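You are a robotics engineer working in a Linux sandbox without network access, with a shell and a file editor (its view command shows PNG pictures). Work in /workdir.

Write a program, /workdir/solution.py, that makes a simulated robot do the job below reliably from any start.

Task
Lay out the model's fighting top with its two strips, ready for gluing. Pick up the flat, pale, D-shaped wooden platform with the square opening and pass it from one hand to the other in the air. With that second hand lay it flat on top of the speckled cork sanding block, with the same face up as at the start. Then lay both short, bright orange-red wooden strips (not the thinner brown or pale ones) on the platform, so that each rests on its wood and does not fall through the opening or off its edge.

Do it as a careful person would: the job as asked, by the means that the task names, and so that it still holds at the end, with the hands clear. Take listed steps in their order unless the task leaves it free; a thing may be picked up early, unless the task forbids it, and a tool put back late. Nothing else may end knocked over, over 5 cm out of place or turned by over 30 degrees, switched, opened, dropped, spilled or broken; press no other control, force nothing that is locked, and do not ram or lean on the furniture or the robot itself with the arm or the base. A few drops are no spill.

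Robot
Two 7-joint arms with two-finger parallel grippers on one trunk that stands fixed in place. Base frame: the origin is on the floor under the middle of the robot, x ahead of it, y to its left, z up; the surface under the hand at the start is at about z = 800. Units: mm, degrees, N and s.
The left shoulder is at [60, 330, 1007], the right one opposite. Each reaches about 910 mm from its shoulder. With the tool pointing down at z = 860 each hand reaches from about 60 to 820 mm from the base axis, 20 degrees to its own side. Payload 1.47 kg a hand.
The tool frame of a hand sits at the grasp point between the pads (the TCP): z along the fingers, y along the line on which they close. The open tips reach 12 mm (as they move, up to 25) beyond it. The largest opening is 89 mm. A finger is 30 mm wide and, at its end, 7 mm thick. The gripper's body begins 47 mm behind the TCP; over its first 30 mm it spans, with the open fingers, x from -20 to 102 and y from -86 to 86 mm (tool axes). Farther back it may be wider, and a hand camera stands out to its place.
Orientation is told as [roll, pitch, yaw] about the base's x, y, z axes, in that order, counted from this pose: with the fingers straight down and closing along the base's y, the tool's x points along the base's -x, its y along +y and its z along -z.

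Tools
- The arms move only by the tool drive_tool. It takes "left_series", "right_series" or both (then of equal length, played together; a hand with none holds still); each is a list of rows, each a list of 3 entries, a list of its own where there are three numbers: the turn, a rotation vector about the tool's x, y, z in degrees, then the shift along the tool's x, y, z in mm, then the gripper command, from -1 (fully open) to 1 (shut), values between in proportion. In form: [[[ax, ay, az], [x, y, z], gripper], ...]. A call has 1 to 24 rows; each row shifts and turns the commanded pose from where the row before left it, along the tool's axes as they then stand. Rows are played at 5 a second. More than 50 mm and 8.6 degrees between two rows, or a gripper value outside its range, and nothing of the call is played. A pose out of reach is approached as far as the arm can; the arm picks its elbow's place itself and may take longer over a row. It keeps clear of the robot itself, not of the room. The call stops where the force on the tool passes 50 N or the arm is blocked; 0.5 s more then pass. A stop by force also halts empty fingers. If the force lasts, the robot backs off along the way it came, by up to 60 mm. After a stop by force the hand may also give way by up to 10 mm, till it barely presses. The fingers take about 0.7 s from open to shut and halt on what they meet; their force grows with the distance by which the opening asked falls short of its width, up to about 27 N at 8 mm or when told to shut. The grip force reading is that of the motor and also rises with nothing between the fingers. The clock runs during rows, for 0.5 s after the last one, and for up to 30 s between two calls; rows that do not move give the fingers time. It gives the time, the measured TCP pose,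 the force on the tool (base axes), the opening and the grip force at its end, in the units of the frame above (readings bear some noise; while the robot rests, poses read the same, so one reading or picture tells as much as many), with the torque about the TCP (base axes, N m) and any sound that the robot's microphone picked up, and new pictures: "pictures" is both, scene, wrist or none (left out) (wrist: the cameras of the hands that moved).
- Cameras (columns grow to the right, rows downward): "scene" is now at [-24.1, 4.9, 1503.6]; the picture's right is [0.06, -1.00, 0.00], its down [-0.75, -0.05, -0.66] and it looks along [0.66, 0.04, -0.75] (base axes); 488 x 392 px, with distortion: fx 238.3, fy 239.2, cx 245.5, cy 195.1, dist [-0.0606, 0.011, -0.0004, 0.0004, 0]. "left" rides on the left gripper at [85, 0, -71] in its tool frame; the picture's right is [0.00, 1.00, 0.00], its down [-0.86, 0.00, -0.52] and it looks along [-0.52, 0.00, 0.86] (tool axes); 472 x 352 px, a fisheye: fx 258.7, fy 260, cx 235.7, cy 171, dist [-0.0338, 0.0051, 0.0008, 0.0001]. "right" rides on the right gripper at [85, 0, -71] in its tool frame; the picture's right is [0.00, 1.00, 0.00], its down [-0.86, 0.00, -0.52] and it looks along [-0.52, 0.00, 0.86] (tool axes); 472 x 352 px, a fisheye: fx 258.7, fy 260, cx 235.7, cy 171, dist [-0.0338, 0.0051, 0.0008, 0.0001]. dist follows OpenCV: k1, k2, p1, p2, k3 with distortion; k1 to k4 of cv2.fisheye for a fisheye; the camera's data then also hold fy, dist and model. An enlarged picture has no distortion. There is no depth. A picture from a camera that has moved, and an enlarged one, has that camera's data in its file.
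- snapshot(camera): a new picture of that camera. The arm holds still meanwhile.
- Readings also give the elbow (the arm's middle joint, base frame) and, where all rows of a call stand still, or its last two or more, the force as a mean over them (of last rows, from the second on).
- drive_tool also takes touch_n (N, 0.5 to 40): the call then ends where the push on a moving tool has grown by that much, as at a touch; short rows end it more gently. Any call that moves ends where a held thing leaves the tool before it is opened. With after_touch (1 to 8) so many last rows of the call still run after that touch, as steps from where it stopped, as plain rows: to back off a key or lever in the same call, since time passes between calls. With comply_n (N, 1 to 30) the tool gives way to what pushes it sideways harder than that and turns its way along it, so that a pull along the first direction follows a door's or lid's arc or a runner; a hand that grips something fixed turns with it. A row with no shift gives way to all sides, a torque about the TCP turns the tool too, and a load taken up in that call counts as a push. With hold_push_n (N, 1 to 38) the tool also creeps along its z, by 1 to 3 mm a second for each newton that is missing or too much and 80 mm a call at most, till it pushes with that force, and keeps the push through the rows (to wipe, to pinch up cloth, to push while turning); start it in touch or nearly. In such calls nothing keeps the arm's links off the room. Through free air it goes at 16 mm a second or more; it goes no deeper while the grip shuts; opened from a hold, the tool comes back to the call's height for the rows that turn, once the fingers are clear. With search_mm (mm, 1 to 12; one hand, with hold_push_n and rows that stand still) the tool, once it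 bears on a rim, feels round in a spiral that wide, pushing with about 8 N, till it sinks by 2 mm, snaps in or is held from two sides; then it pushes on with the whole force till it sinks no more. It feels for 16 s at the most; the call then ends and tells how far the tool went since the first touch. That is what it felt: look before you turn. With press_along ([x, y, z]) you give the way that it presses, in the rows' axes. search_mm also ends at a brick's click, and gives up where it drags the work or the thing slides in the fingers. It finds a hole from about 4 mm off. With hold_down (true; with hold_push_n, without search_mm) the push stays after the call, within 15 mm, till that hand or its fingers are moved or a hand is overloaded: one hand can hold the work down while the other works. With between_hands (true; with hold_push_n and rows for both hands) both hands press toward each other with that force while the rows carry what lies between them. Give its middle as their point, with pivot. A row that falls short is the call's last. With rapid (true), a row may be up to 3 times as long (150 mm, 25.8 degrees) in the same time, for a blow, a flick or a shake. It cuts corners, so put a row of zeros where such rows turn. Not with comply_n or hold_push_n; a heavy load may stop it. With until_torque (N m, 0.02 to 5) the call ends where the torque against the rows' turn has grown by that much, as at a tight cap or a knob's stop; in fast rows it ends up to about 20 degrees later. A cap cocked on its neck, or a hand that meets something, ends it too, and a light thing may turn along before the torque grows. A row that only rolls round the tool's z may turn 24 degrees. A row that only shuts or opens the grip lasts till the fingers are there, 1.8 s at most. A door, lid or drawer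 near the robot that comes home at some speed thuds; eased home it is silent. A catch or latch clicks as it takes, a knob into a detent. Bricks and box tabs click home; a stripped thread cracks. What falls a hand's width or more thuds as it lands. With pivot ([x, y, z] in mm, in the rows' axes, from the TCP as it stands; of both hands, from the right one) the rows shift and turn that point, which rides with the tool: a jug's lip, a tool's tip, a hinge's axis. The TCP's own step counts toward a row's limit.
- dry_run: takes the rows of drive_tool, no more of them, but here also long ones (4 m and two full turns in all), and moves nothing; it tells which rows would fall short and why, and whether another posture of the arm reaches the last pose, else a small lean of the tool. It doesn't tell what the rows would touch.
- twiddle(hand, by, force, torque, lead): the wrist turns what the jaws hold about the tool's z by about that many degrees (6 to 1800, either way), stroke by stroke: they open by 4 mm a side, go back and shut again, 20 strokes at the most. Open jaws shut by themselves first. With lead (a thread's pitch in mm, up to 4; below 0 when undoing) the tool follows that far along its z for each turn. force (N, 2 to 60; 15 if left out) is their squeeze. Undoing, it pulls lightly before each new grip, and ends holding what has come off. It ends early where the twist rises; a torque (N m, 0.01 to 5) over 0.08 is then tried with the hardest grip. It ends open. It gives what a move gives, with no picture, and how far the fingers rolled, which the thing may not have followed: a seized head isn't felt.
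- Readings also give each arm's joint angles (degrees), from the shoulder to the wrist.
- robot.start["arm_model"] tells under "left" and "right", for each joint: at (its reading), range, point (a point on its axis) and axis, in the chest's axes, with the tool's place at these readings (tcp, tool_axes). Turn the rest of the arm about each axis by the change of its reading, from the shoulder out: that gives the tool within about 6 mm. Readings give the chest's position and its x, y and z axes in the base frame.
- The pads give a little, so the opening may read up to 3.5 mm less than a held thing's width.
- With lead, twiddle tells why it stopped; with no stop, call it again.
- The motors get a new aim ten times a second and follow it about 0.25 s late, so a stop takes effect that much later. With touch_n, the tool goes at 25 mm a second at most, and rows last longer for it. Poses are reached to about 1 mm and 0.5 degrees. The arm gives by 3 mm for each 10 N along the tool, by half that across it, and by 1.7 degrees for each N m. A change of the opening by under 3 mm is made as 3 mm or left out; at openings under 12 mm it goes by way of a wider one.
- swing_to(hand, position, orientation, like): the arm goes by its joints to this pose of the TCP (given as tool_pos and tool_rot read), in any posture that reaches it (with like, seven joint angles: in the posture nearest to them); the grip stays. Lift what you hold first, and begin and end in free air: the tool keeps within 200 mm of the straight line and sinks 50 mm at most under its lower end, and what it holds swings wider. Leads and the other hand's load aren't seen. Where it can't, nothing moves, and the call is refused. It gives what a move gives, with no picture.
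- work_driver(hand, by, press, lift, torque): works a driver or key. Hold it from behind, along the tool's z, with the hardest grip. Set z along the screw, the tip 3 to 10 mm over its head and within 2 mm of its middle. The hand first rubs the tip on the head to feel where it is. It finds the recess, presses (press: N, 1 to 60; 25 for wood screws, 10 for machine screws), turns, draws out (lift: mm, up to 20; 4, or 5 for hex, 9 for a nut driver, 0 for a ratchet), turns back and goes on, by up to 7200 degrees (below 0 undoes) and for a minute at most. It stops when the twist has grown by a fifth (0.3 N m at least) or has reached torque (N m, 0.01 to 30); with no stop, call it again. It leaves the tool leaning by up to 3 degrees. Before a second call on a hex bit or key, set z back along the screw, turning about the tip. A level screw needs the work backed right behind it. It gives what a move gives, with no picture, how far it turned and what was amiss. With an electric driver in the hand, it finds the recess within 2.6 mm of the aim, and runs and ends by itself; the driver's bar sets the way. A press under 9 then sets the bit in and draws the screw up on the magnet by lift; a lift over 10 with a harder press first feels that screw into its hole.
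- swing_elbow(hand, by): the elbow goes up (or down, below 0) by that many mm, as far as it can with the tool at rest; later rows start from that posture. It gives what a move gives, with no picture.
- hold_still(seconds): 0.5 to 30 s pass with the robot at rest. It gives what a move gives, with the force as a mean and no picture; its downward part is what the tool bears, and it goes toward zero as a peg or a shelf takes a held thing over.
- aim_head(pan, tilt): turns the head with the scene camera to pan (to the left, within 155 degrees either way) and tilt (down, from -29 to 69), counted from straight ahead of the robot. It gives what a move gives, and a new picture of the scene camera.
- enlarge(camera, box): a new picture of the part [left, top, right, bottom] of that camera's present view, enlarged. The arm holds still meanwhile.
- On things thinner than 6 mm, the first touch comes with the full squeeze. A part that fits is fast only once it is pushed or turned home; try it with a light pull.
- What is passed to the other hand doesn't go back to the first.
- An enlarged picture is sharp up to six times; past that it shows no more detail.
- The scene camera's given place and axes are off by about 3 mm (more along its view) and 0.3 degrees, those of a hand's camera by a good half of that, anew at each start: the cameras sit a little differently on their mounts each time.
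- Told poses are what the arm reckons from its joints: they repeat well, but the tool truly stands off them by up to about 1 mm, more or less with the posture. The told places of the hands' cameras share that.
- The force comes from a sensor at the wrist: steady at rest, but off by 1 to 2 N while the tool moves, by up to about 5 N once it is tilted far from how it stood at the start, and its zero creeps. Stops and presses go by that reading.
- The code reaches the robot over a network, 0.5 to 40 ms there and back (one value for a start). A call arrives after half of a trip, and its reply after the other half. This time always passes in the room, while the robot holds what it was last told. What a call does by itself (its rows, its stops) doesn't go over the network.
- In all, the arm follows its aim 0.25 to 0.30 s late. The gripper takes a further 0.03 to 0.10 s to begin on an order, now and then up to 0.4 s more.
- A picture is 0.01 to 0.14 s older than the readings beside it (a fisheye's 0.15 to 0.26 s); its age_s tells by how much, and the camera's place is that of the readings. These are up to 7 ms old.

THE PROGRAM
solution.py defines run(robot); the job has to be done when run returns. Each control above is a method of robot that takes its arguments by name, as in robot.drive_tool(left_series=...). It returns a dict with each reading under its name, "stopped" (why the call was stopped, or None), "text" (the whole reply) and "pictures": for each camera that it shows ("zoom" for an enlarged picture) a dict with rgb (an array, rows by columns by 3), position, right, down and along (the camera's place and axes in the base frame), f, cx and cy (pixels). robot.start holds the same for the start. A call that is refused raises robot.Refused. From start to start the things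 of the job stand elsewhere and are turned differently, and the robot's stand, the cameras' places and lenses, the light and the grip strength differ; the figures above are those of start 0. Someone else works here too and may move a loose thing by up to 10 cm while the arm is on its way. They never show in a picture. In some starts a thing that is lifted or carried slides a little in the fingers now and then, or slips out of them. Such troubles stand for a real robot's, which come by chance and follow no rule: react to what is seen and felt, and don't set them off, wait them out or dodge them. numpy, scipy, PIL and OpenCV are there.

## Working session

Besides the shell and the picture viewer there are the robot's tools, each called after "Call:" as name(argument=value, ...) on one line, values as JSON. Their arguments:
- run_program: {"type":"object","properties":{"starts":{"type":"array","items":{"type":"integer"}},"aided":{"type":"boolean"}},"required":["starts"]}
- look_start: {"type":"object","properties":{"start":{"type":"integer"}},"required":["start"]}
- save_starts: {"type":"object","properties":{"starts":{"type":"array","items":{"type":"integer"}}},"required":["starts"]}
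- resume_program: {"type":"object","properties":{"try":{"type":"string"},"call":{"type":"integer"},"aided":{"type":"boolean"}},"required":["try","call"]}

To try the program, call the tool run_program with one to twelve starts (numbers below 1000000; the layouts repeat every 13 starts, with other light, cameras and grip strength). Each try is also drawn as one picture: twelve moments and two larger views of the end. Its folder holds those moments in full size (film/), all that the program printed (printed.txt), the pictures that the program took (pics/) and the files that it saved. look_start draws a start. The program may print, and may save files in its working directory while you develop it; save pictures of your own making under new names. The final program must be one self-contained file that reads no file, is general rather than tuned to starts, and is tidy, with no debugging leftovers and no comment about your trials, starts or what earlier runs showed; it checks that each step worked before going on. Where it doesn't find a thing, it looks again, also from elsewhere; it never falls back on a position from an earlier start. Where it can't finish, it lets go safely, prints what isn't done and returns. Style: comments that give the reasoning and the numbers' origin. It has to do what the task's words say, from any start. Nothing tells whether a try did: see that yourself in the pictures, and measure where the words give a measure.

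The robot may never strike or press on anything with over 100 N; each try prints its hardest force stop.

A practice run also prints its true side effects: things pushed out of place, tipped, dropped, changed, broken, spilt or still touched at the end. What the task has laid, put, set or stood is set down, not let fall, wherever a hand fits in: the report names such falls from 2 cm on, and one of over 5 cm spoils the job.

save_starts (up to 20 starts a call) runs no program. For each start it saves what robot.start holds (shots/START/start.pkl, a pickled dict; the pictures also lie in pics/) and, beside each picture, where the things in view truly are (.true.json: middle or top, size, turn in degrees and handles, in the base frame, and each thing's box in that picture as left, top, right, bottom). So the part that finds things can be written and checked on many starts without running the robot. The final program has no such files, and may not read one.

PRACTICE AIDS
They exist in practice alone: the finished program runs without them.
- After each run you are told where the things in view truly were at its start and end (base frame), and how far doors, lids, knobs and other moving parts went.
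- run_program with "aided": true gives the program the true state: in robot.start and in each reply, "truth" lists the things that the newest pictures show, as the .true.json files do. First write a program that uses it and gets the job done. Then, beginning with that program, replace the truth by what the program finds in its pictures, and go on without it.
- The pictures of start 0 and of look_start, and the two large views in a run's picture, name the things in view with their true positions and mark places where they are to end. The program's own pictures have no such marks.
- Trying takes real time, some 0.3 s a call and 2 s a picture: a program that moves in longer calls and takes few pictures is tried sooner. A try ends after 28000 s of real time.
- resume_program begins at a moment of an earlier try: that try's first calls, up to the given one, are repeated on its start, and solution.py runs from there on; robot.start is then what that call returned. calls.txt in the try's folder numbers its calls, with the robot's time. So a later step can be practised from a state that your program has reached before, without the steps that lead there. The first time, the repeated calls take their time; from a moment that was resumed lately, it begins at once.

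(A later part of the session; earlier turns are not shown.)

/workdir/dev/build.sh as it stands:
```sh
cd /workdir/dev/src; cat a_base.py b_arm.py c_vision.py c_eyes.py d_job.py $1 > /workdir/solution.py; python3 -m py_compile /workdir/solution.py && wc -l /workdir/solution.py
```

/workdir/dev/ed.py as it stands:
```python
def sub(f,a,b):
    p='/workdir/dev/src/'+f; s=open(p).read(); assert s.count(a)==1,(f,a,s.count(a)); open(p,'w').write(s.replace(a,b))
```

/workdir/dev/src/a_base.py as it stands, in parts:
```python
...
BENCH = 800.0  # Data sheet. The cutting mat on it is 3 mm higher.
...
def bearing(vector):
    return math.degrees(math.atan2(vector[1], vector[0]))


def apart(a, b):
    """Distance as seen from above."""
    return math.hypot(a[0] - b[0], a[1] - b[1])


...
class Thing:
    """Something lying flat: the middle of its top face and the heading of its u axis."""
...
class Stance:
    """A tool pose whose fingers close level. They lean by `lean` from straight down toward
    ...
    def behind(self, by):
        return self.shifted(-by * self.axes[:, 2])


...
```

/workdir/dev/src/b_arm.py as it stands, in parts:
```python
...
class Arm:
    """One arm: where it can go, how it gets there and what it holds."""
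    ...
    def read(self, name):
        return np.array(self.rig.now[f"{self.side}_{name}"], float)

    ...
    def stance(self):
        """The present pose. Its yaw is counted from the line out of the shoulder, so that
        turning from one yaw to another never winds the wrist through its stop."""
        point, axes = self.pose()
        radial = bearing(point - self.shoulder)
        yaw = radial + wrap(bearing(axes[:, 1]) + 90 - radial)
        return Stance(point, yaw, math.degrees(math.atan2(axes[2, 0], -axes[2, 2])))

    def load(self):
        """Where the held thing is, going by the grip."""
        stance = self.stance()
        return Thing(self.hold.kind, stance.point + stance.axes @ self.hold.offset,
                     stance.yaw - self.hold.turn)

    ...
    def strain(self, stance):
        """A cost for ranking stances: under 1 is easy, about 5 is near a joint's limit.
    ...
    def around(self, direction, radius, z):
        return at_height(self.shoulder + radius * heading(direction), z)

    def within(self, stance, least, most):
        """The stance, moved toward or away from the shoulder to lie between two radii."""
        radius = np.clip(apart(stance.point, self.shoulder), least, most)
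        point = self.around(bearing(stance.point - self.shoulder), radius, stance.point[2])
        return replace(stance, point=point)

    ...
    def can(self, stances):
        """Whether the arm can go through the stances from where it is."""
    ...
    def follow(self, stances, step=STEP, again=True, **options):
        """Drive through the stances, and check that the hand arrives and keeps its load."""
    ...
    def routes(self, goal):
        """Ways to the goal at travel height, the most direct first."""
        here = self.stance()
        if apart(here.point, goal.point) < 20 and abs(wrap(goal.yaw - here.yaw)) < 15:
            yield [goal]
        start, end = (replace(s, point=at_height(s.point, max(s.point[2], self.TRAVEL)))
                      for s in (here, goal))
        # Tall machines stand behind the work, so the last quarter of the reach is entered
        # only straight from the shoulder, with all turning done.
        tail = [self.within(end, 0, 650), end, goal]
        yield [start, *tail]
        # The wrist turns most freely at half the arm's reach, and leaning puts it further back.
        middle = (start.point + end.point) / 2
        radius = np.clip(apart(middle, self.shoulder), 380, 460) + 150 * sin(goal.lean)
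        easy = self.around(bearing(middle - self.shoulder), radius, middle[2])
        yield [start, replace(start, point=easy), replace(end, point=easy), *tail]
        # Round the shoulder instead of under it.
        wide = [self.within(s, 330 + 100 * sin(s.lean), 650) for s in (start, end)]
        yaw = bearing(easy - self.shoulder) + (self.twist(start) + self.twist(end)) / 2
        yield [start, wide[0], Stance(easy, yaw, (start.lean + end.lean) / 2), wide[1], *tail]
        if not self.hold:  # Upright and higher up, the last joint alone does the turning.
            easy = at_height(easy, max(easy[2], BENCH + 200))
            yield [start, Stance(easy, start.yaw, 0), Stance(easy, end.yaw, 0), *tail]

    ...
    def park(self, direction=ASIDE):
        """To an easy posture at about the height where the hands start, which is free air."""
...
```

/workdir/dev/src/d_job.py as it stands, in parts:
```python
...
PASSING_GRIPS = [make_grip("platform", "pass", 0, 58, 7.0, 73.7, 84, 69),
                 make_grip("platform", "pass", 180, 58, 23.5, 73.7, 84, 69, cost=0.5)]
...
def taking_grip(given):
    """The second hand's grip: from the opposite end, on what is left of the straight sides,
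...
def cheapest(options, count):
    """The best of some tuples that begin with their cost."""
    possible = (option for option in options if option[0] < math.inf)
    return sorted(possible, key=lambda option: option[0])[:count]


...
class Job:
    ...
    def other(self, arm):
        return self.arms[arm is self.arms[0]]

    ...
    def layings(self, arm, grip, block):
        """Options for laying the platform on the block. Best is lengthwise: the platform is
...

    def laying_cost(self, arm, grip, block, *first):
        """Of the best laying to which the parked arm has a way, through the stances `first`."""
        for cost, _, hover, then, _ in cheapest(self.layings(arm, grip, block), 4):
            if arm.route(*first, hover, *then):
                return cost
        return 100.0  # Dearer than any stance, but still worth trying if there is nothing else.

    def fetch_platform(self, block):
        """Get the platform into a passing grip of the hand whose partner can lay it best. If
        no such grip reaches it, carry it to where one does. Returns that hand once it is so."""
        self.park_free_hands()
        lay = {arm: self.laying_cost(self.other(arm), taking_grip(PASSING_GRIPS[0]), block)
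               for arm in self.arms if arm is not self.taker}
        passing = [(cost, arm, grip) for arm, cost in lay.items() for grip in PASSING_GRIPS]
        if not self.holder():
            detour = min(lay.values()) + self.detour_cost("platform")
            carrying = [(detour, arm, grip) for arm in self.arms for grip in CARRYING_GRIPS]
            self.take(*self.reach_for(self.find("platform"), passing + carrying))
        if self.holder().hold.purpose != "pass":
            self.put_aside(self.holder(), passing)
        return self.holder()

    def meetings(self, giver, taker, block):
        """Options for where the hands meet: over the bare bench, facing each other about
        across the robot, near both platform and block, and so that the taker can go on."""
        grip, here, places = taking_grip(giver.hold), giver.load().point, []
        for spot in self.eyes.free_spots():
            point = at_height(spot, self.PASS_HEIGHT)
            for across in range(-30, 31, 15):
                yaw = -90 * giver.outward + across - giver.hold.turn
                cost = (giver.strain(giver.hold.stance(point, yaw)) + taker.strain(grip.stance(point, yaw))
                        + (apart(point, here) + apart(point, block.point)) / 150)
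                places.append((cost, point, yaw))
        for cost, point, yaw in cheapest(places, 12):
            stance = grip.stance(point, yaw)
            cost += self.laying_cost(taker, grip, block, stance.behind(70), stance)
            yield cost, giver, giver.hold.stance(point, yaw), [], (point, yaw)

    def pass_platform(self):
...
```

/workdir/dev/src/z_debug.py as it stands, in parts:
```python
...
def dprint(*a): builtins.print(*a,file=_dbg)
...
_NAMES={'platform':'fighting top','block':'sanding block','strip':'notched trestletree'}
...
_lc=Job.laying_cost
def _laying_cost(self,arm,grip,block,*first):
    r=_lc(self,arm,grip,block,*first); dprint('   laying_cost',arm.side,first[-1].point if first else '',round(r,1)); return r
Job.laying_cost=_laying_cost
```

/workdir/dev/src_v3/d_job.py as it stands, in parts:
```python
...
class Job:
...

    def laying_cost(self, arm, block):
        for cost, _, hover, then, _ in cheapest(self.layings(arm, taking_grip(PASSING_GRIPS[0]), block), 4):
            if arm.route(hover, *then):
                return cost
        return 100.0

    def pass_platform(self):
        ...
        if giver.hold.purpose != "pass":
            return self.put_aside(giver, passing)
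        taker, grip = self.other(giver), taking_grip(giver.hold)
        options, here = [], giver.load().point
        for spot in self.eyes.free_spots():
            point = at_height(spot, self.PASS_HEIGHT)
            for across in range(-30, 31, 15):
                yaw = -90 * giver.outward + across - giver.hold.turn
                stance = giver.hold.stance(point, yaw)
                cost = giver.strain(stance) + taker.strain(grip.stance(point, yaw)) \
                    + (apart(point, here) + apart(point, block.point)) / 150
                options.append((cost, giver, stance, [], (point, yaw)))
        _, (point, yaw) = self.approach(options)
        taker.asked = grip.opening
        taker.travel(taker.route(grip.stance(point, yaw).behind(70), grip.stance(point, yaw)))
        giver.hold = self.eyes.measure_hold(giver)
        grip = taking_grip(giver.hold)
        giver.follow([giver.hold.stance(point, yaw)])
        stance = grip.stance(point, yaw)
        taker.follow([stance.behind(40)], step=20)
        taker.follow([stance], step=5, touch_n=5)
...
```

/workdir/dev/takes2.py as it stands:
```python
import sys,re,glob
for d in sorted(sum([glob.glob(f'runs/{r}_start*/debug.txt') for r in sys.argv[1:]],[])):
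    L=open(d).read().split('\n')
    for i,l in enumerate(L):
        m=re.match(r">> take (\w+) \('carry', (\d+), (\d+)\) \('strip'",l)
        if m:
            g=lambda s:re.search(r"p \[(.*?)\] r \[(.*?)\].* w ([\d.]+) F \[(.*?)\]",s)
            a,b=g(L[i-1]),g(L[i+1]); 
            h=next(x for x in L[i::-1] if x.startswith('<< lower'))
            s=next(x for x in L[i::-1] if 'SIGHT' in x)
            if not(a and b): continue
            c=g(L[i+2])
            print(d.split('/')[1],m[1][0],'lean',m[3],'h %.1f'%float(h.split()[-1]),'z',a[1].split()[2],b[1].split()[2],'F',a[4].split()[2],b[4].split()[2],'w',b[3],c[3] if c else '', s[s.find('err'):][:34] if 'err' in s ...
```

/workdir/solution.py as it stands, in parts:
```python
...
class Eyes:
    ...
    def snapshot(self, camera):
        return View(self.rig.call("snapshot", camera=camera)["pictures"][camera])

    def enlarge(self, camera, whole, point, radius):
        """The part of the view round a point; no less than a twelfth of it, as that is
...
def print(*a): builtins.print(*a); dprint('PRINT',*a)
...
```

```bash
cd /workdir; python3 dev/takes2.py 01{3,4,5,6,7,8,9} 02{0,1,2,3,4,5} 028 029 030 | awk '{k=$4; n[k]++; for(i=1;i<=NF;i++) if($i=="w"){w=$(i+1)}; if(w<4||w>6){m[k]++; print}} END{for(k in n) print "lean",k,n[k],"miss",m[k]+0}' | cut -c1-150; cat dev/src/x_exp.py; ls runs | cut -c1-3 | uniq | tr '\n' ' '; for r in 023 024 025; do ls -d runs/${r}_*; cat runs/${r}_*/printed.txt | head -50 | cut -c1-150; done
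```

```text
017_start3 r lean 0 h -0.7 z 826.2 826.2 F 0.5 0.3 w 0.0 19.9 err [2.7 2.3 1. ] -0.7 tilt 0
018_start3 r lean 30 h -0.2 z 830.7 830.6 F 0.5 0.3 w 0.0 19.9 err [ 1.4 -1.6 -2. ] 0.1 tilt 0
019_start10 r lean 0 h 2.9 z 829.5 829.5 F 0. 0. w 0.0 20.0 err [ 1.2 -3.1 -2. ] 0.4 tilt 0
020_start23 l lean 0 h -1.5 z 825.5 825.5 F -0.1 0.1 w 0.0 19.9 err [ 2.  -0.6  1. ] -0.2 tilt 0
020_start30 l lean 0 h -1.8 z 825.1 825. F 0.8 0.7 w 0.0 20.0 err [-0.5  3.4  1. ] 0.1 tilt 0
020_start33 l lean 0 h -1.6 z 825.2 825.3 F 0.2 0.7 w 0.0 20.0 err [ 2.3 -3.7  1. ] -0.2 tilt 0
022_start57 r lean 0 h -1.5 z 825.3 827.7 F 0.6 4.6 w 0.0 20.1 
022_start57 r lean 0 h -1.4 z 825.4 827.7 F 0.4 0.3 w 0.0 20.1 
022_start59 l lean 0 h -0.6 z 826.3 825.9 F 0.2 0. w 0.0 20.0 
022_start63 r lean 30 h 2.4 z 833.3 833.3 F 0. -0.1 w 0.0 20.1 
029_start37 r lean 10 h -2.1 z 826.9 826.5 F 3.2 1.3 w 0.0 19.6 err [-0.2  1.2  1. ] -0.8 tilt 180
030_start67 r lean 10 h -1.5 z 827.6 826.9 F 2.5 1.4 w 0.0 20.0 err [2.5 0.4 1. ] 0.3 tilt 0
030_start77 l lean 10 h 1.8 z 830.4 829.8 F 1.7 0.3 w 0.0 19.6 err [ 1.5  1.2 -2. ] 0.1 tilt 0
030_start90 l lean 10 h 1.3 z 830.3 829.4 F 2.2 1.9 w 0.0 19.5 err [ 1.1 -0.3 -2. ] 0.2 tilt 0
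lean 0 47 miss 8
lean 10 40 miss 4
lean 15 25 miss 0
lean 20 10 miss 0
lean 30 12 miss 2
lean 33 3 miss 0
lean 45 18 miss 0
lean 46 2 miss 0
lean 60 12 miss 0

def run(robot):
    job = Job(robot); arm = job.arms[1]
    strip = Thing("strip", np.array([455.9, -23.9, 804.5]), 101.8)
    job.arms[0].park()
    arm.set_jaws(8)
    whole = job.eyes.snapshot(arm.side)
    p, a = arm.pose()
    v = job.eyes.enlarge(arm.side, whole, p + a @ [15, 0, 20], 12)
    cv2.imwrite("tip.png", np.clip(255 * (v.rgb[:, :, ::-1] / 255) ** 0.5, 0, 255).astype(np.uint8))
    rng = np.random.default_rng(1)
    for lean in (22, 30, 45, 60, 11):
        grip = make_grip("strip", "carry", 0, lean, patch_middle(lean), 5, 20, 0)
        out = []
        for h in (-0.8, -0.8, -0.8, 0, 0, 0, 0.4, 0.4, 0.4, 0.7, 0.7, 0.7, 1, 1, 1.3):
            if not out or out[-1][1] < 2:
                arm.follow([grip.stance(strip.point, strip.yaw).shifted(UP * 55)], step=15)
                arm.set_jaws(WIDE_OPEN)
                job.eyes.known = [strip]
                with suppress(Trouble):
                    job.eyes.measure(arm, strip)
                strip = job.eyes.known[0]
                stance = grip.stance(strip.point, strip.yaw)
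                arm.asked = 20
                arm.follow([stance.shifted(UP * 20)], step=10)
                height = arm.lower(stance)
            side = heading(strip.yaw + 90) * rng.uniform(-1.5, 1.5)
            st = replace(stance, yaw=stance.yaw + (1.5 if len(out) % 2 else -1.5))
            arm.follow([st.shifted(UP * (height + 4) + side)])
            arm.follow([st.shifted(UP * (height + h) + side)], step=1.5)
            z0, f0 = arm.pose()[0][2], arm.read("contact_force")[2]
            arm.set_jaws(0)
            out.append((round(float(z0 - stance.point[2] - height), 1), float(arm.read("width")), round(float(arm.pose()[0][2] - z0), 1), float(f0)))
            arm.set_jaws(20)
        print(lean, round(height, 1), 'ok', sorted(o[0] for o in out if o[1] > 2), 'bad', [o for o in out if o[1] < 2], 'maxF', max(o[3] for o in out))
002 003 004 005 006 007 008 009 012 013 014 015 016 017 018 019 020 021 022 023 024 025 026 027 028 029 030 runs/023_start57
0 -0.9 [(-0.1, 5.0, 0.0, 26.8), (0.0, 5.0, 0.0, 26.9), (0.8, 0.0, 1.1, 22.1), (0.2, 5.0, 0.0, 27.1), (1.0, 0.0, 1.4, 22.4), (1.3, 0.0, 1.2, 22.8), (1.
8 -1.0 [(0.0, 5.0, -0.1, 26.7), (0.6, 5.0, 0.1, 26.2), (0.4, 5.0, 0.0, 26.3), (0.8, 5.0, 0.0, 26.4), (1.7, 0.0, 0.5, 22.6), (0.6, 5.0, 0.1, 26.8), (1.
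15 -1.1 [(0.1, 5.0, 0.3, 26.7), (0.1, 5.0, 0.0, 26.5), (0.8, 5.0, 0.0, 25.8), (0.7, 5.0, -0.7, 26.7), (0.7, 5.0, 0.0, 26.2), (1.9, 0.0, 0.4, 21.6), (0
30 -1.1 [(0.5, 5.0, 0.0, 26.3), (0.4, 5.0, 0.0, 26.4), (0.8, 5.0, 0.0, 26.2), (0.5, 5.0, 0.1, 25.9), (1.4, 0.0, -0.2, 22.3), (0.8, 0.0, 0.2, 22.2), (1
runs/024_start57
0 -1.0 ok [-0.2, -0.2, -0.2, -0.1, 0.0, 0.0, 0.0, 0.0, 0.1, 0.1, 0.2, 0.2] bad [(0.9, 0.0, 1.3, 0.2), (0.3, 0.0, 2.1, 0.5), (0.8, 0.0, 1.4, 0.5), (0.6
8 -1.3 ok [0.0, 0.1, 0.1, 0.2, 0.2, 0.2, 0.2, 0.3, 0.3, 0.3, 0.4, 0.4, 0.4, 0.5, 0.6, 1.3] bad [] maxF 3.0
15 -1.2 ok [-0.2, 0.0, 0.0, 0.0, 0.0, 0.0, 0.1, 0.1, 0.1, 0.1, 0.2, 0.2, 0.8, 0.9, 1.0] bad [(1.2, 0.0, 0.7, -0.1)] maxF 2.7
Traceback (most recent call last):
  File "solution.py", line 1169, in run
    strip = job.eyes.measure(arm, strip)
  File "solution.py", line 1112, in g
    try: r=f(self,*a,**k)
           ~^^^^^^^^^^^^^
  File "solution.py", line 619, in measure
    raise Trouble(f"the {thing.kind} has turned")
<run_path>.Trouble: the strip has turned
runs/025_start57
22 -1.2 ok [0.0, 0.1, 0.1, 0.2, 0.2, 0.3, 0.5, 0.7, 0.7, 0.9, 1.0, 1.7] bad [(1.6, 0.0, 2.3, 0.2), (0.7, 0.0, 0.5, 0.4), (1.7, 0.0, -0.1, 0.3)] maxF 3
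30 -1.2 ok [-0.1, 0.0, 0.0, 0.1, 0.2, 0.3, 0.4, 0.6, 0.7] bad [(0.3, 0.0, 1.0, 0.1), (0.8, 0.0, -0.3, 0.2), (0.4, 0.0, 0.9, 0.5), (0.8, 0.0, -0.3, 0.1
45 -1.2 ok [-0.2, -0.1, -0.1, -0.1, 0.0, 0.1, 0.3, 0.3, 0.5, 0.5, 0.6] bad [(0.8, 0.0, 0.2, -0.2), (1.0, 0.0, 0.3, 0.2), (1.7, 0.0, 0.0, 0.3), (1.4, 0
60 -1.2 ok [-0.1, 0.1, 0.1, 0.3, 0.4, 0.6, 0.7, 0.7, 0.7, 1.2] bad [(1.4, 0.0, 0.0, 0.0), (1.4, 0.0, 0.5, -0.1), (1.2, 0.0, 0.2, 0.4), (1.2, 0.0, 0.4,
11 -0.9 ok [-0.2, -0.2, -0.2, -0.1, 0.0, 0.2, 0.2, 0.3, 0.3, 0.5, 0.8, 1.0, 1.0, 1.1, 1.4] bad [] maxF 1.7
```

```bash
cd /workdir; cat >> dev/src/z_debug.py <<'E'
_lower=Arm.lower
def _lower2(self,goal,**k):
    def near(): 
        T=[x for x in self.rig.now.get('truth',[]) if x['name'] in _NAMES.values()]
        return [(x['name'][:4],np.array(x['centre']),x['yaw']) for x in T if apart(x['centre'],goal.point)<130]
    dprint('   TRUE before lower',near()); r=_lower(self,goal,**k); dprint('   TRUE after lower',near()); return r
Arm.lower=_lower2
E
sh dev/build.sh z_debug.py
```

```text
1423 /workdir/solution.py
```

Call:
run_program(starts=[67], aided=true)

```text
start 67: the program ran to its end; ended at 237 s after 171 calls; force stops 0; side effects: none; picture: runs/031_start67/film.png
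truly, at the start (base frame, mm): fighting top middle [831.0, 97.0, 805.0], turned -86.0 degrees; sanding block middle [570.0, -103.0, 815.0], turned -10.0 degrees; notched trestletree middle [745.0, -197.0, 805.0], turned -6.0 degrees; notched trestletree middle [491.0, 46.0, 802.0], turned -115.0 degrees; pin vice middle [771.0, 191.0, 810.0], turned -22.0 degrees
truly, at the end (base frame, mm): fighting top middle [570.0, -105.0, 832.0], turned 169.0 degrees; sanding block middle [570.0, -103.0, 815.0], turned -10.0 degrees; notched trestletree middle [574.0, -84.0, 835.0], turned -11.0 degrees; notched trestletree middle [563.0, -130.0, 835.0], turned 169.0 degrees
truly, parts that move: drill switch turns from -12 (shut) to 12 (open) degrees: -12 at the start, -12 to -12 on the way, -12 at the end; drill chuck turns from 0 (shut) to 360 (open) degrees: 0 at the start, 0 to 0 on the way, 0 at the end; drill quill slides from 0 (shut) to 30 (open) mm: -0 at the start, -0 to -0 on the way, -0 at the end
Done: the platform lies on the block with both strips on it.
```

```bash
cd /workdir; grep -B16 -A1 "missed the strip" runs/031_start67/debug.txt | grep -v blob | cut -c1-200; grep -A40 "missed the strip" runs/031_start67/debug.txt | grep -E "SIGHT|measure"|head
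```

```text
(no output)
```

```bash
cd /workdir; ls runs/030_start67/film runs/030_start90/film runs/030_start77/film | tr '\n' ' '; sed -n 110,123p runs/030_start67/calls.txt; cp solution.py /tmp/sol_dbg.py; cat > dev/src/x_exp.py <<'E'

def run(robot):
    r=robot.snapshot(camera='right')
    print(r['right_tool_pos'], r['right_width'], [(x['centre'],x['yaw']) for x in r['truth'] if 'trestle' in x['name']])
    robot.enlarge(camera='right',box=[170,170,300,300])
    r=robot.drive_tool(right_series=[[[0,0,0],[0,0,0],1]],pictures='wrist')
    print(r['right_tool_pos'], r['right_width'], [(x['centre'],x['yaw']) for x in r['truth'] if 'trestle' in x['name']])
E
sh dev/build.sh x_exp.py
```

```text
runs/030_start67/film: 00_0s.png 01_15s.png 02_31s.png 03_56s.png 04_74s.png 05_92s.png 06_111s.png 07_137s.png 08_166s.png 09_209s.png 10_247s.png 11_279s.png  runs/030_start77/film: 00_0s.png 01_20s.png 02_45s.png 03_72s.png 04_99s.png 05_126s.png 06_162s.png 07_207s.png 08_251s.png 09_318s.png 10_395s.png 11_478s.png  runs/030_start90/film: 00_0s.png 01_20s.png 02_39s.png 03_67s.png 04_95s.png 05_116s.png 06_145s.png 07_174s.png 08_222s.png 09_275s.png 10_327s.png 11_386s.png 110 151.6 s dry_run
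111 156.9 s drive_tool
112 158.6 s drive_tool
113 158.7 s snapshot
114 158.7 s enlarge
115 160.3 s drive_tool
116 162.3 s drive_tool
117 164.6 s drive_tool
118 165.6 s drive_tool
119 166.8 s drive_tool
120 168.0 s drive_tool
121 169.0 s drive_tool
122 171.0 s drive_tool
123 174.6 s swing_to
1351 /workdir/solution.py
```

Call:
resume_program(try="030_start67", call=119, aided=true)

```text
start 67: the program crashed; ended at 167 s after 1 calls; force stops 0; side effects: none; picture: runs/032_start67/film.png
truly, at the start (base frame, mm): fighting top middle [831.0, 97.0, 805.0], turned -86.0 degrees; sanding block middle [570.0, -103.0, 815.0], turned -10.0 degrees; notched trestletree middle [745.0, -197.0, 805.0], turned -6.0 degrees; notched trestletree middle [491.0, 46.0, 802.0], turned -115.0 degrees; pin vice middle [771.0, 191.0, 810.0], turned -22.0 degrees
truly, at the end (base frame, mm): fighting top middle [569.0, -106.0, 832.0], turned 171.0 degrees; sanding block middle [570.0, -103.0, 815.0], turned -10.0 degrees; notched trestletree middle [745.0, -197.0, 805.0], turned -6.0 degrees; notched trestletree middle [507.0, 133.0, 802.0], turned -121.0 degrees; walnut batten middle [791.0, 37.0, 804.0], turned -129.0 degrees; pin vice middle [771.0, 191.0, 810.0], turned -22.0 degrees; glue tube middle [798.0, 206.0, 807.0], turned -141.0 degrees; nail file middle [832.0, 149.0, 805.0], turned -12.0 degrees; empty zip bag middle [846.0, -20.0, 804.0], its own corners [[824.0, 56.0, 804.0], [779.0, -71.0, 804.0], [866.0, -102.0, 804.0], [911.0, 24.0, 804.0]], 100% lying open; paper scrap middle [845.0, 198.0, 804.0], its own corners [[820.0, 210.0, 803.0], [824.0, 162.0, 803.0], [884.0, 188.0, 804.0], [865.0, 219.0, 806.0]], 100% lying open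; marker cap middle [805.0, 276.0, 807.0], turned 156.0 degrees; steel rule middle [811.0, 270.0, 803.0], turned 151.0 degrees; lime strip middle [856.0, 232.0, 804.0], turned 151.0 degrees; narrow lime strip middle [874.0, 215.0, 804.0], turned 151.0 degrees; flat marker middle [857.0, 253.0, 807.0], turned 156.0 degrees; cutting mat middle [935.0, 50.0, 801.0], turned -90.0 degrees
Traceback (most recent call last):
  File "solution.py", line 1348, in run
    print(r['right_tool_pos'], r['right_width'], [(x['centre'],x['yaw']) for x in r['truth'] if 'trestle' in x['name']])
          ~^^^^^^^^^^^^^^^^^^
KeyError: 'right_tool_pos'
```

```bash
cd /workdir; grep -n -m1 -B3 "laying_cost right \[" runs/030_start64/debug.txt | cut -c1-150;  grep -A4 -m1 "take left ('pass'" runs/030_start64/debug.txt | cut -c1-330; cat > dev/src/x_exp.py <<'E'

def run(robot):
    robot.start.setdefault("head pan, tilt",[45,49])
    job=Job(robot); arm=job.arms[1]
    print(arm.read('joint angles'), arm.facing)
    block=Thing('block',np.array([374.4,408.,830.]),60.2)
    grip=taking_grip(PASSING_GRIPS[1])
    lay=cheapest(job.layings(arm,grip,block),1)[0]
    for pt,yaw in (([436.7,266.9,875.],-255),([436.7,236.9,875.],-270),([496.7,236.9,875.],-285)):
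        st=grip.stance(np.array(pt),yaw); goal=st.behind(70); here=arm.stance()
        radial=bearing(goal.point-arm.shoulder); R=apart(goal.point,arm.shoulder)
        out=[]
        for r1,z1,r2,z2,l2,dirn in itertools.product((400,),(1090,),(560,640),(1090,950),(20,60),(0,-20,-40,None)):
            d=bearing(here.point-arm.shoulder) if dirn is None else radial+dirn
            route=[Stance(arm.around(d,r1,z1),d,20),Stance(arm.around(d,r2,z2),d,l2),arm.within(goal,0,650),goal]
            out.append(((r2,z2,l2,dirn),arm.can(route+[st,lay[2],*lay[3]])))
        print(round(radial),round(R),round(st.yaw),'OK',[o[0] for o in out if o[1]],'\n   BAD',[o[0] for o in out if not o[1]])
E
sh dev/build.sh x_exp.py; grep -n "" runs/030_start64/calls.txt | sed -n 84,92p
```

```text
172-98 DRY right hand would fall short: row 18, 19, 20, 21, 22 (row 18: the arm would meet the other arm; short by 14.0 mm and 7.0 degrees; no clear p
173-99 DRY right hand would fall short: row 17, 18, 19, 20, 21, 22 (row 17: the arm would meet the other arm; short by 24.0 mm and 12.0 degrees; no cl
174-100 DRY right hand would fall short: row 18, 19, 20, 21, 22 (row 18: the arm would meet the other arm; short by 21.0 mm and 10.0 degrees; no clear
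175:   laying_cost right [441.2 250.2 886.9] 100.0
>> take left ('pass', 180, 58) ('platform', array([438.8, 266.6, 803. ]), np.float64(-129.0))
87 t152 l 1 p [419.5 243.4 821.6] r [   0.   58. -129.] q [-49 -65 104 154  17  25  89] ez 1115 w 74.1 F [-0.4 -0.5  3.7] 
88 t153 l 5 p [419.  243.8 875.8] r [   0.   58. -129.] q [-42 -65  93 156  14  31  84] ez 1128 w 74.1 F [-0.3  0.5 -0.1] 
>> approach 
89 DRY right hand would fall short: row 19, 20, 21, 22 (row 19: the arm would meet the other arm; short by 34.0 mm and 10.0 degrees; no clear posture reaches the last pose from 
1361 /workdir/solution.py
84:84 148.3 s drive_tool
85:85 149.3 s drive_tool
86:86 150.4 s drive_tool
87:87 151.9 s drive_tool
88:88 153.4 s drive_tool
89:89 153.6 s dry_run
90:90 153.6 s dry_run
91:91 153.6 s dry_run
92:92 153.6 s dry_run
```

```bash
cd /workdir; for s in 61 74 65 66 67; do echo $s $(grep "laying_cost .* \[" runs/030_start$s/debug.txt | awk '{print $NF}' | tr '\n' ' '); done; grep DRY runs/030_start64/debug.txt | sed -n 1,30p | cut -c1-140 | awk -F'(' '{print $2}' | cut -c8-45 | sort | uniq -c; grep -n -m3 -A3 "^>> fetch_platform" runs/030_start64/debug.txt | cut -c1-140
```

```text
61 0.4 0.4 0.4 0.4 0.4 0.4 0.4 0.4 0.4 0.4 0.4 0.4
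74 0.4 0.4 0.4 0.4 0.4 0.4 0.4 0.4 0.4 0.4 0.4 0.4 0.4 0.4 0.4 0.4 0.4 0.4 0.4 0.4 0.4 0.4 0.4 0.4
65 100.0 100.0 9.6 9.6 100.0 100.0 100.0 100.0 100.0 100.0 100.0 100.0
66 1.0 1.0 1.0 1.0 1.0 1.0 1.0 1.0 1.0 1.0 1.0 1.0
67 0.3 0.3 0.3 0.3 0.3 0.3 0.3 0.3 0.3 0.3 0.3 0.3
      6  joint 1 at its end 
     24  the arm would meet the other arm; sho
93:>> fetch_platform ('block', array([374.4, 408. , 830. ]), np.float64(60.2))
94-45 t91 r 6 p [312.7 258.9 990.2] r [   0.   30. -113.] q [ 29  17  40 107 -21  30  14] ez 1274 w 88.7 F [-0.4 -0.2  0. ] 
95-46 t93 SWING right p [ 436.1 -463.3 1089.6] q [ -7 -31  -9 132  -6  59   5] ez 1283 None
96-   laying_cost right  0.5
--
136:>> fetch_platform ('block', array([374.4, 408. , 830. ]), np.float64(60.2))
137-72 t129 l 6 p [377.7 277.6 989.9] r [  -0.   20. -130.] q [-37 -57  47 148  25  65  40] ez 1196 w 88.7 F [-0.3 -0.1  0.1] 
138-73 t131 SWING left p [-145.3  673.5 1090.2] q [-117  -31   -2  132   -1   59    1] ez 1285 None
139-   laying_cost right  0.5
```

```bash
cd /workdir; cat > dev/src/x_exp.py <<'E'

def run(robot):
    robot.start.setdefault("head pan, tilt",[45,49])
    job=Job(robot); arm=job.arms[1]
    block=Thing('block',np.array([374.4,408.,830.]),60.2)
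    grip=taking_grip(PASSING_GRIPS[1])
    lay=cheapest(job.layings(arm,grip,block),1)[0]
    Q=lambda: arm.read('joint angles').astype(int).tolist()
    pt,yaw=[436.7,266.9,875.],-255
    st=grip.stance(np.array(pt),yaw); goal=st.behind(70)
    radial=bearing(goal.point-arm.shoulder); R=apart(goal.point,arm.shoulder)
    for r2,z2,l2,dirn in ((600,1000,20,0),(600,950,60,0),(560,1090,20,None),(560,950,20,None),(520,920,30,0),'swing',):
      try:
        arm.park(); here=arm.stance(); log=[Q()]
        d=bearing(here.point-arm.shoulder) if dirn is None else radial+dirn
        for s in [Stance(arm.around(d,400,1090),d,20),Stance(arm.around(d,r2,z2),d,l2)]:
            arm.follow([s]); log.append(Q())
        arm.follow([arm.within(goal,0,650),goal]); log.append(Q())
        print((r2,z2,l2,dirn),log,arm.can([st,lay[2],*lay[3]]))
      except Trouble as t: print(t)
E
sed -i "s/,'swing',)/)/" dev/src/x_exp.py; sh dev/build.sh x_exp.py; sed -n 44,48p runs/030_start64/calls.txt
```

```text
1364 /workdir/solution.py
44 88.6 s enlarge
45 90.9 s drive_tool
46 92.7 s swing_to
47 92.7 s dry_run
48 92.7 s dry_run
```

Call:
resume_program(try="030_start64", call=46)

```text
start 64: the program ran to its end; ended at 152 s after 28 calls; force stops 0; side effects: none; picture: runs/033_start64/film.png
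truly, at the start (base frame, mm): fighting top middle [389.0, 573.0, 805.0], turned -135.0 degrees; sanding block middle [374.0, 408.0, 815.0], turned -120.0 degrees; notched trestletree middle [716.0, 500.0, 805.0], turned -105.0 degrees; notched trestletree middle [246.0, 368.0, 802.0], turned -34.0 degrees; walnut batten middle [462.0, 586.0, 804.0], turned -84.0 degrees; pin vice middle [339.0, 680.0, 810.0], turned 23.0 degrees; nail file middle [412.0, 694.0, 805.0], turned 33.0 degrees; empty zip bag middle [541.0, 585.0, 804.0], its own corners [[472.0, 622.0, 804.0], [530.0, 501.0, 804.0], [613.0, 540.0, 804.0], [556.0, 662.0, 804.0]], 100% lying open; glue tube middle [348.0, 710.0, 807.0], turned -96.0 degrees; glue tube cap middle [329.0, 712.0, 810.0], turned -96.0 degrees; black bottle cap middle [398.0, 717.0, 807.0], turned -45.0 degrees; paper scrap middle [386.0, 738.0, 804.0], its own corners [[360.0, 729.0, 803.0], [397.0, 698.0, 803.0], [421.0, 758.0, 804.0], [385.0, 767.0, 806.0]], 100% lying open; lime strip middle [370.0, 769.0, 804.0], turned -164.0 degrees; narrow lime strip middle [395.0, 770.0, 804.0], turned -164.0 degrees; marker cap middle [303.0, 765.0, 807.0], turned -159.0 degrees; steel rule middle [311.0, 765.0, 803.0], turned -164.0 degrees
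truly, at the end (base frame, mm): fighting top middle [389.0, 573.0, 805.0], turned -135.0 degrees; sanding block middle [374.0, 408.0, 815.0], turned -120.0 degrees; notched trestletree middle [716.0, 500.0, 805.0], turned -105.0 degrees; notched trestletree middle [246.0, 368.0, 802.0], turned -34.0 degrees; cotton rag middle [769.0, 278.0, 801.0], its own corners [[677.0, 262.0, 801.0], [679.0, 262.0, 803.0], [787.0, 366.0, 802.0], [785.0, 366.0, 801.0]], 52% lying open; walnut batten middle [462.0, 586.0, 804.0], turned -84.0 degrees; empty zip bag middle [541.0, 585.0, 804.0], its own corners [[472.0, 622.0, 804.0], [530.0, 501.0, 804.0], [613.0, 540.0, 804.0], [556.0, 662.0, 804.0]], 100% lying open
(600, 1000, 20, 0) [[-7, -31, -9, 132, -6, 59, 5], [30, -32, 17, 131, 12, 60, -10], [28, 11, 26, 106, -6, 44, 4], [-9, 47, 63, 106, 33, 26, -98]] True
(600, 950, 60, 0) [[-8, -31, -8, 132, -6, 59, 5], [29, -33, 17, 132, 13, 60, -10], [78, 16, -30, 138, -13, -33, 16], [39, 58, -15, 60, -99, -69, 68]] True
(560, 1090, 20, None) [[-8, -31, -8, 132, -6, 59, 5], [-8, -31, -8, 131, -6, 59, 5], [-6, 0, -12, 103, 0, 56, 0], [50, 29, -12, 101, 83, 57, -120]] True
(560, 950, 20, None) [[-8, -31, -8, 132, -6, 59, 4], [-8, -31, -8, 131, -6, 59, 5], [-7, 5, -12, 120, 1, 34, -1], [41, 28, -2, 101, 80, 54, -119]] True
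(520, 920, 30, 0) [[-8, -31, -8, 132, -6, 59, 4], [29, -32, 17, 131, 13, 60, -10], [24, -1, 28, 139, 2, 11, -1], [6, 35, 42, 103, 58, 37, -113]] True
```

```bash
cd /workdir; PYTHONPATH=dev:$PYTHONPATH python3 - <<'E'
from ed import sub
sub('b_arm.py','''        tail = [self.within(end, 0, 650), end, goal]
        yield [start, *tail]
''','''        tail = [self.within(end, 0, 650), end, goal]
        if not self.hold and apart(here.point, self.shoulder) < 450 < apart(goal.point, self.shoulder):
            # In the arm model the upper arm stands upright with the hand about 550 mm out. It
            # tips on through there only if the hand goes straight away from the shoulder;
            # otherwise the first joint spins round toward its stop.
            first, last = (bearing(s.point - self.shoulder) for s in (here, goal))
            arc = [Stance(self.around(way, 400, start.point[2]), way, 20) for way in ((first + last) / 2, last)]
            yield [start, *arc, Stance(self.around(last, 580, BENCH + 150), last, 20), *tail]
        yield [start, *tail]
''')
sub('d_job.py','''    def laying_cost(self, arm, grip, block, *first):
        """Of the best laying to which the parked arm has a way, through the stances `first`."""
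        for cost, _, hover, then, _ in cheapest(self.layings(arm, grip, block), 4):
            if arm.route(*first, hover, *then):''','''    def laying_cost(self, arm, block):
        """Of the best laying to which the parked arm would have a way as the second hand."""
        for cost, _, hover, then, _ in cheapest(self.layings(arm, taking_grip(PASSING_GRIPS[0]), block), 4):
            if arm.route(hover, *then):''')
sub('d_job.py','''        lay = {arm: self.laying_cost(self.other(arm), taking_grip(PASSING_GRIPS[0]), block)
               for arm in self.arms if arm is not self.taker}''','''        lay = {arm: self.laying_cost(self.other(arm), block) for arm in self.arms if arm is not self.taker}''')
sub('d_job.py','''        across the robot, near both platform and block, and so that the taker can go on."""
        grip, here, places = taking_grip(giver.hold), giver.load().point, []
''','''        across the robot, and near both platform and block."""
        grip, here = taking_grip(giver.hold), giver.load().point
''')
sub('d_job.py','''                cost = (giver.strain(giver.hold.stance(point, yaw)) + taker.strain(grip.stance(point, yaw))
                        + (apart(point, here) + apart(point, block.point)) / 150)
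                places.append((cost, point, yaw))
        for cost, point, yaw in cheapest(places, 12):
            stance = grip.stance(point, yaw)
            cost += self.laying_cost(taker, grip, block, stance.behind(70), stance)
            yield cost, giver, giver.hold.stance(point, yaw), [], (point, yaw)
''','''                stance = giver.hold.stance(point, yaw)
                cost = (giver.strain(stance) + taker.strain(grip.stance(point, yaw))
                        + (apart(point, here) + apart(point, block.point)) / 150)
                yield cost, giver, stance, [], (point, yaw)
''')
sub('z_debug.py','''def _laying_cost(self,arm,grip,block,*first):
    r=_lc(self,arm,grip,block,*first); dprint('   laying_cost',arm.side,first[-1].point if first else '',round(r,1)); return r''','''def _laying_cost(self,arm,block):
    r=_lc(self,arm,block); dprint('   laying_cost',arm.side,round(r,1)); return r''')
E
sh dev/build.sh z_debug.py; cat dev/src/z_ghost.py
```

```text
1426 /workdir/solution.py

_real_follow=Arm.follow
def _gfollow(self,stances,step=Arm.STEP,again=True,**o):
    if not stances: return
    stances=[s if s.point[2]>=BENCH+74 else replace(s,point=at_height(s.point,BENCH+74)) for s in stances]
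    here=self.stance()
    if len(stances)==1 and np.linalg.norm(stances[0].point-here.point)<3 and abs(wrap(stances[0].yaw-here.yaw))<2: return
    return _real_follow(self,stances,Arm.STEP,again,**({'touch_n':15} if o.get('touch_n')==15 else {}))
Arm.follow=_gfollow
Arm.lower=lambda self,goal,margin=6: 0.0
Arm.check_hold=lambda self: None
def _sj(self,o): self.asked=o
Arm.set_jaws=_sj
Arm.command=lambda self: 0.0
Grip.fits=lambda self,r: True
Eyes.measure=lambda self,arm,thing,*b: thing
Eyes.measure_hold=lambda self,arm: arm.hold
Eyes.cork_shows=lambda self,arm: True
_COUNTS={}
for _n in ('put_aside','rake'):
    def _mk(n,f):
        def g(self,*a): _COUNTS[n]=_COUNTS.get(n,0)+1; return f(self,*a)
        return g
    setattr(Job,_n,_mk(_n,getattr(Job,_n)))
class _Keep(Eyes):
    def __setattr__(self,k,v):
        if not(k=='known' and v==[]): object.__setattr__(self,k,v)
def run(robot):
    job=Job(robot); rig=job.rig; dprint('SEED',int(np.asarray(robot.start['pictures']['scene']['rgb']).sum())%100000)
    seed=int(np.asarray(robot.start['pictures']['scene']['rgb']).sum())%100000+SEED
    for a in job.arms: a.park()
    e=job.eyes; e.bench=Plan(e.snapshot('scene'),at_height(500*heading(e.pan),BENCH),600,3); e.__class__=_Keep
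    PX=[t for t in robot.start['truth'] if t['name']=='fighting top'][0]['centre'][0] if abs(e.pan)<20 else 781
    rot=45*round(e.pan/45); B=Thing('block',np.zeros(3),rot); res=[]
    for k in range(JOBS):
        r=np.random.default_rng([seed,k]); m=-1 if rot and r.random()<0.3 else 1; dx=(round((PX-781)/50)*50 if not rot else r.choice([-50,0,0]))
        def T(kind,x,y,z,yaw=None):
            p=np.array([r.uniform(*x)+dx,m*r.uniform(*y),z])
            if r.random()<0.1: p=p+r.uniform(40,100)*heading(r.uniform(0,360)); p[0]=np.clip(p[0],390+dx,925+dx); p[1]=max(p[1],-235) if m>0 else p[1]
            return Thing(kind,B.axes@p,rot+(r.uniform(0,360) if yaw is None else m*yaw))
        while True:
            K=[T('platform',(781,781),(97,147),804.5,-86) if r.random()<0.6 else T('platform',(660,800),(0,180),804.5),T('block',(430,570),(-170,110),830),T('strip',(400,600),(-60,410),804.5),T('strip',(700,925),(-230,-100),804.5)]
            if all(apart(a.point,b.point)>105 for a,b in itertools.combinations(K,2)) and all(min(apart(t.point,a.shoulder) for a in job.arms)<(872 if t.kind=='strip' else 830) for t in K): break
        e.known=K; job.taker=job.block=None; job.passed=job.laid=False; _COUNTS.clear(); t0=rig.now['t']; n0=rig.n
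        for a in job.arms: a.hold=None; a.failed=[]
        desc=' '.join(f"{t.kind[0]}({t.point[0]:.0f},{t.point[1]:.0f},{t.yaw%360:.0f})" for t in K)
        dprint('GHOST',k,desc); troubles=[]
        global print
        print=lambda s:(troubles.append(s),dprint('PRINT',s))
        try: job.do(); ok='ok'
        except Unfinished as u: ok='FAIL '+job.due
        dprint('RESULT',k,ok,desc,dict(_COUNTS),len(troubles),f"{rig.now['t']-t0:.0f}s",n0,set(t[14:60] for t in troubles)); res.append((ok[:2],len(troubles)))
        for a in job.arms: a.hold=None
        for a in job.arms:
            with suppress(Trouble): a.park()
    builtins.print(' '.join(f'{a}{b}' for a,b in res))
SEED=0; JOBS=16
```

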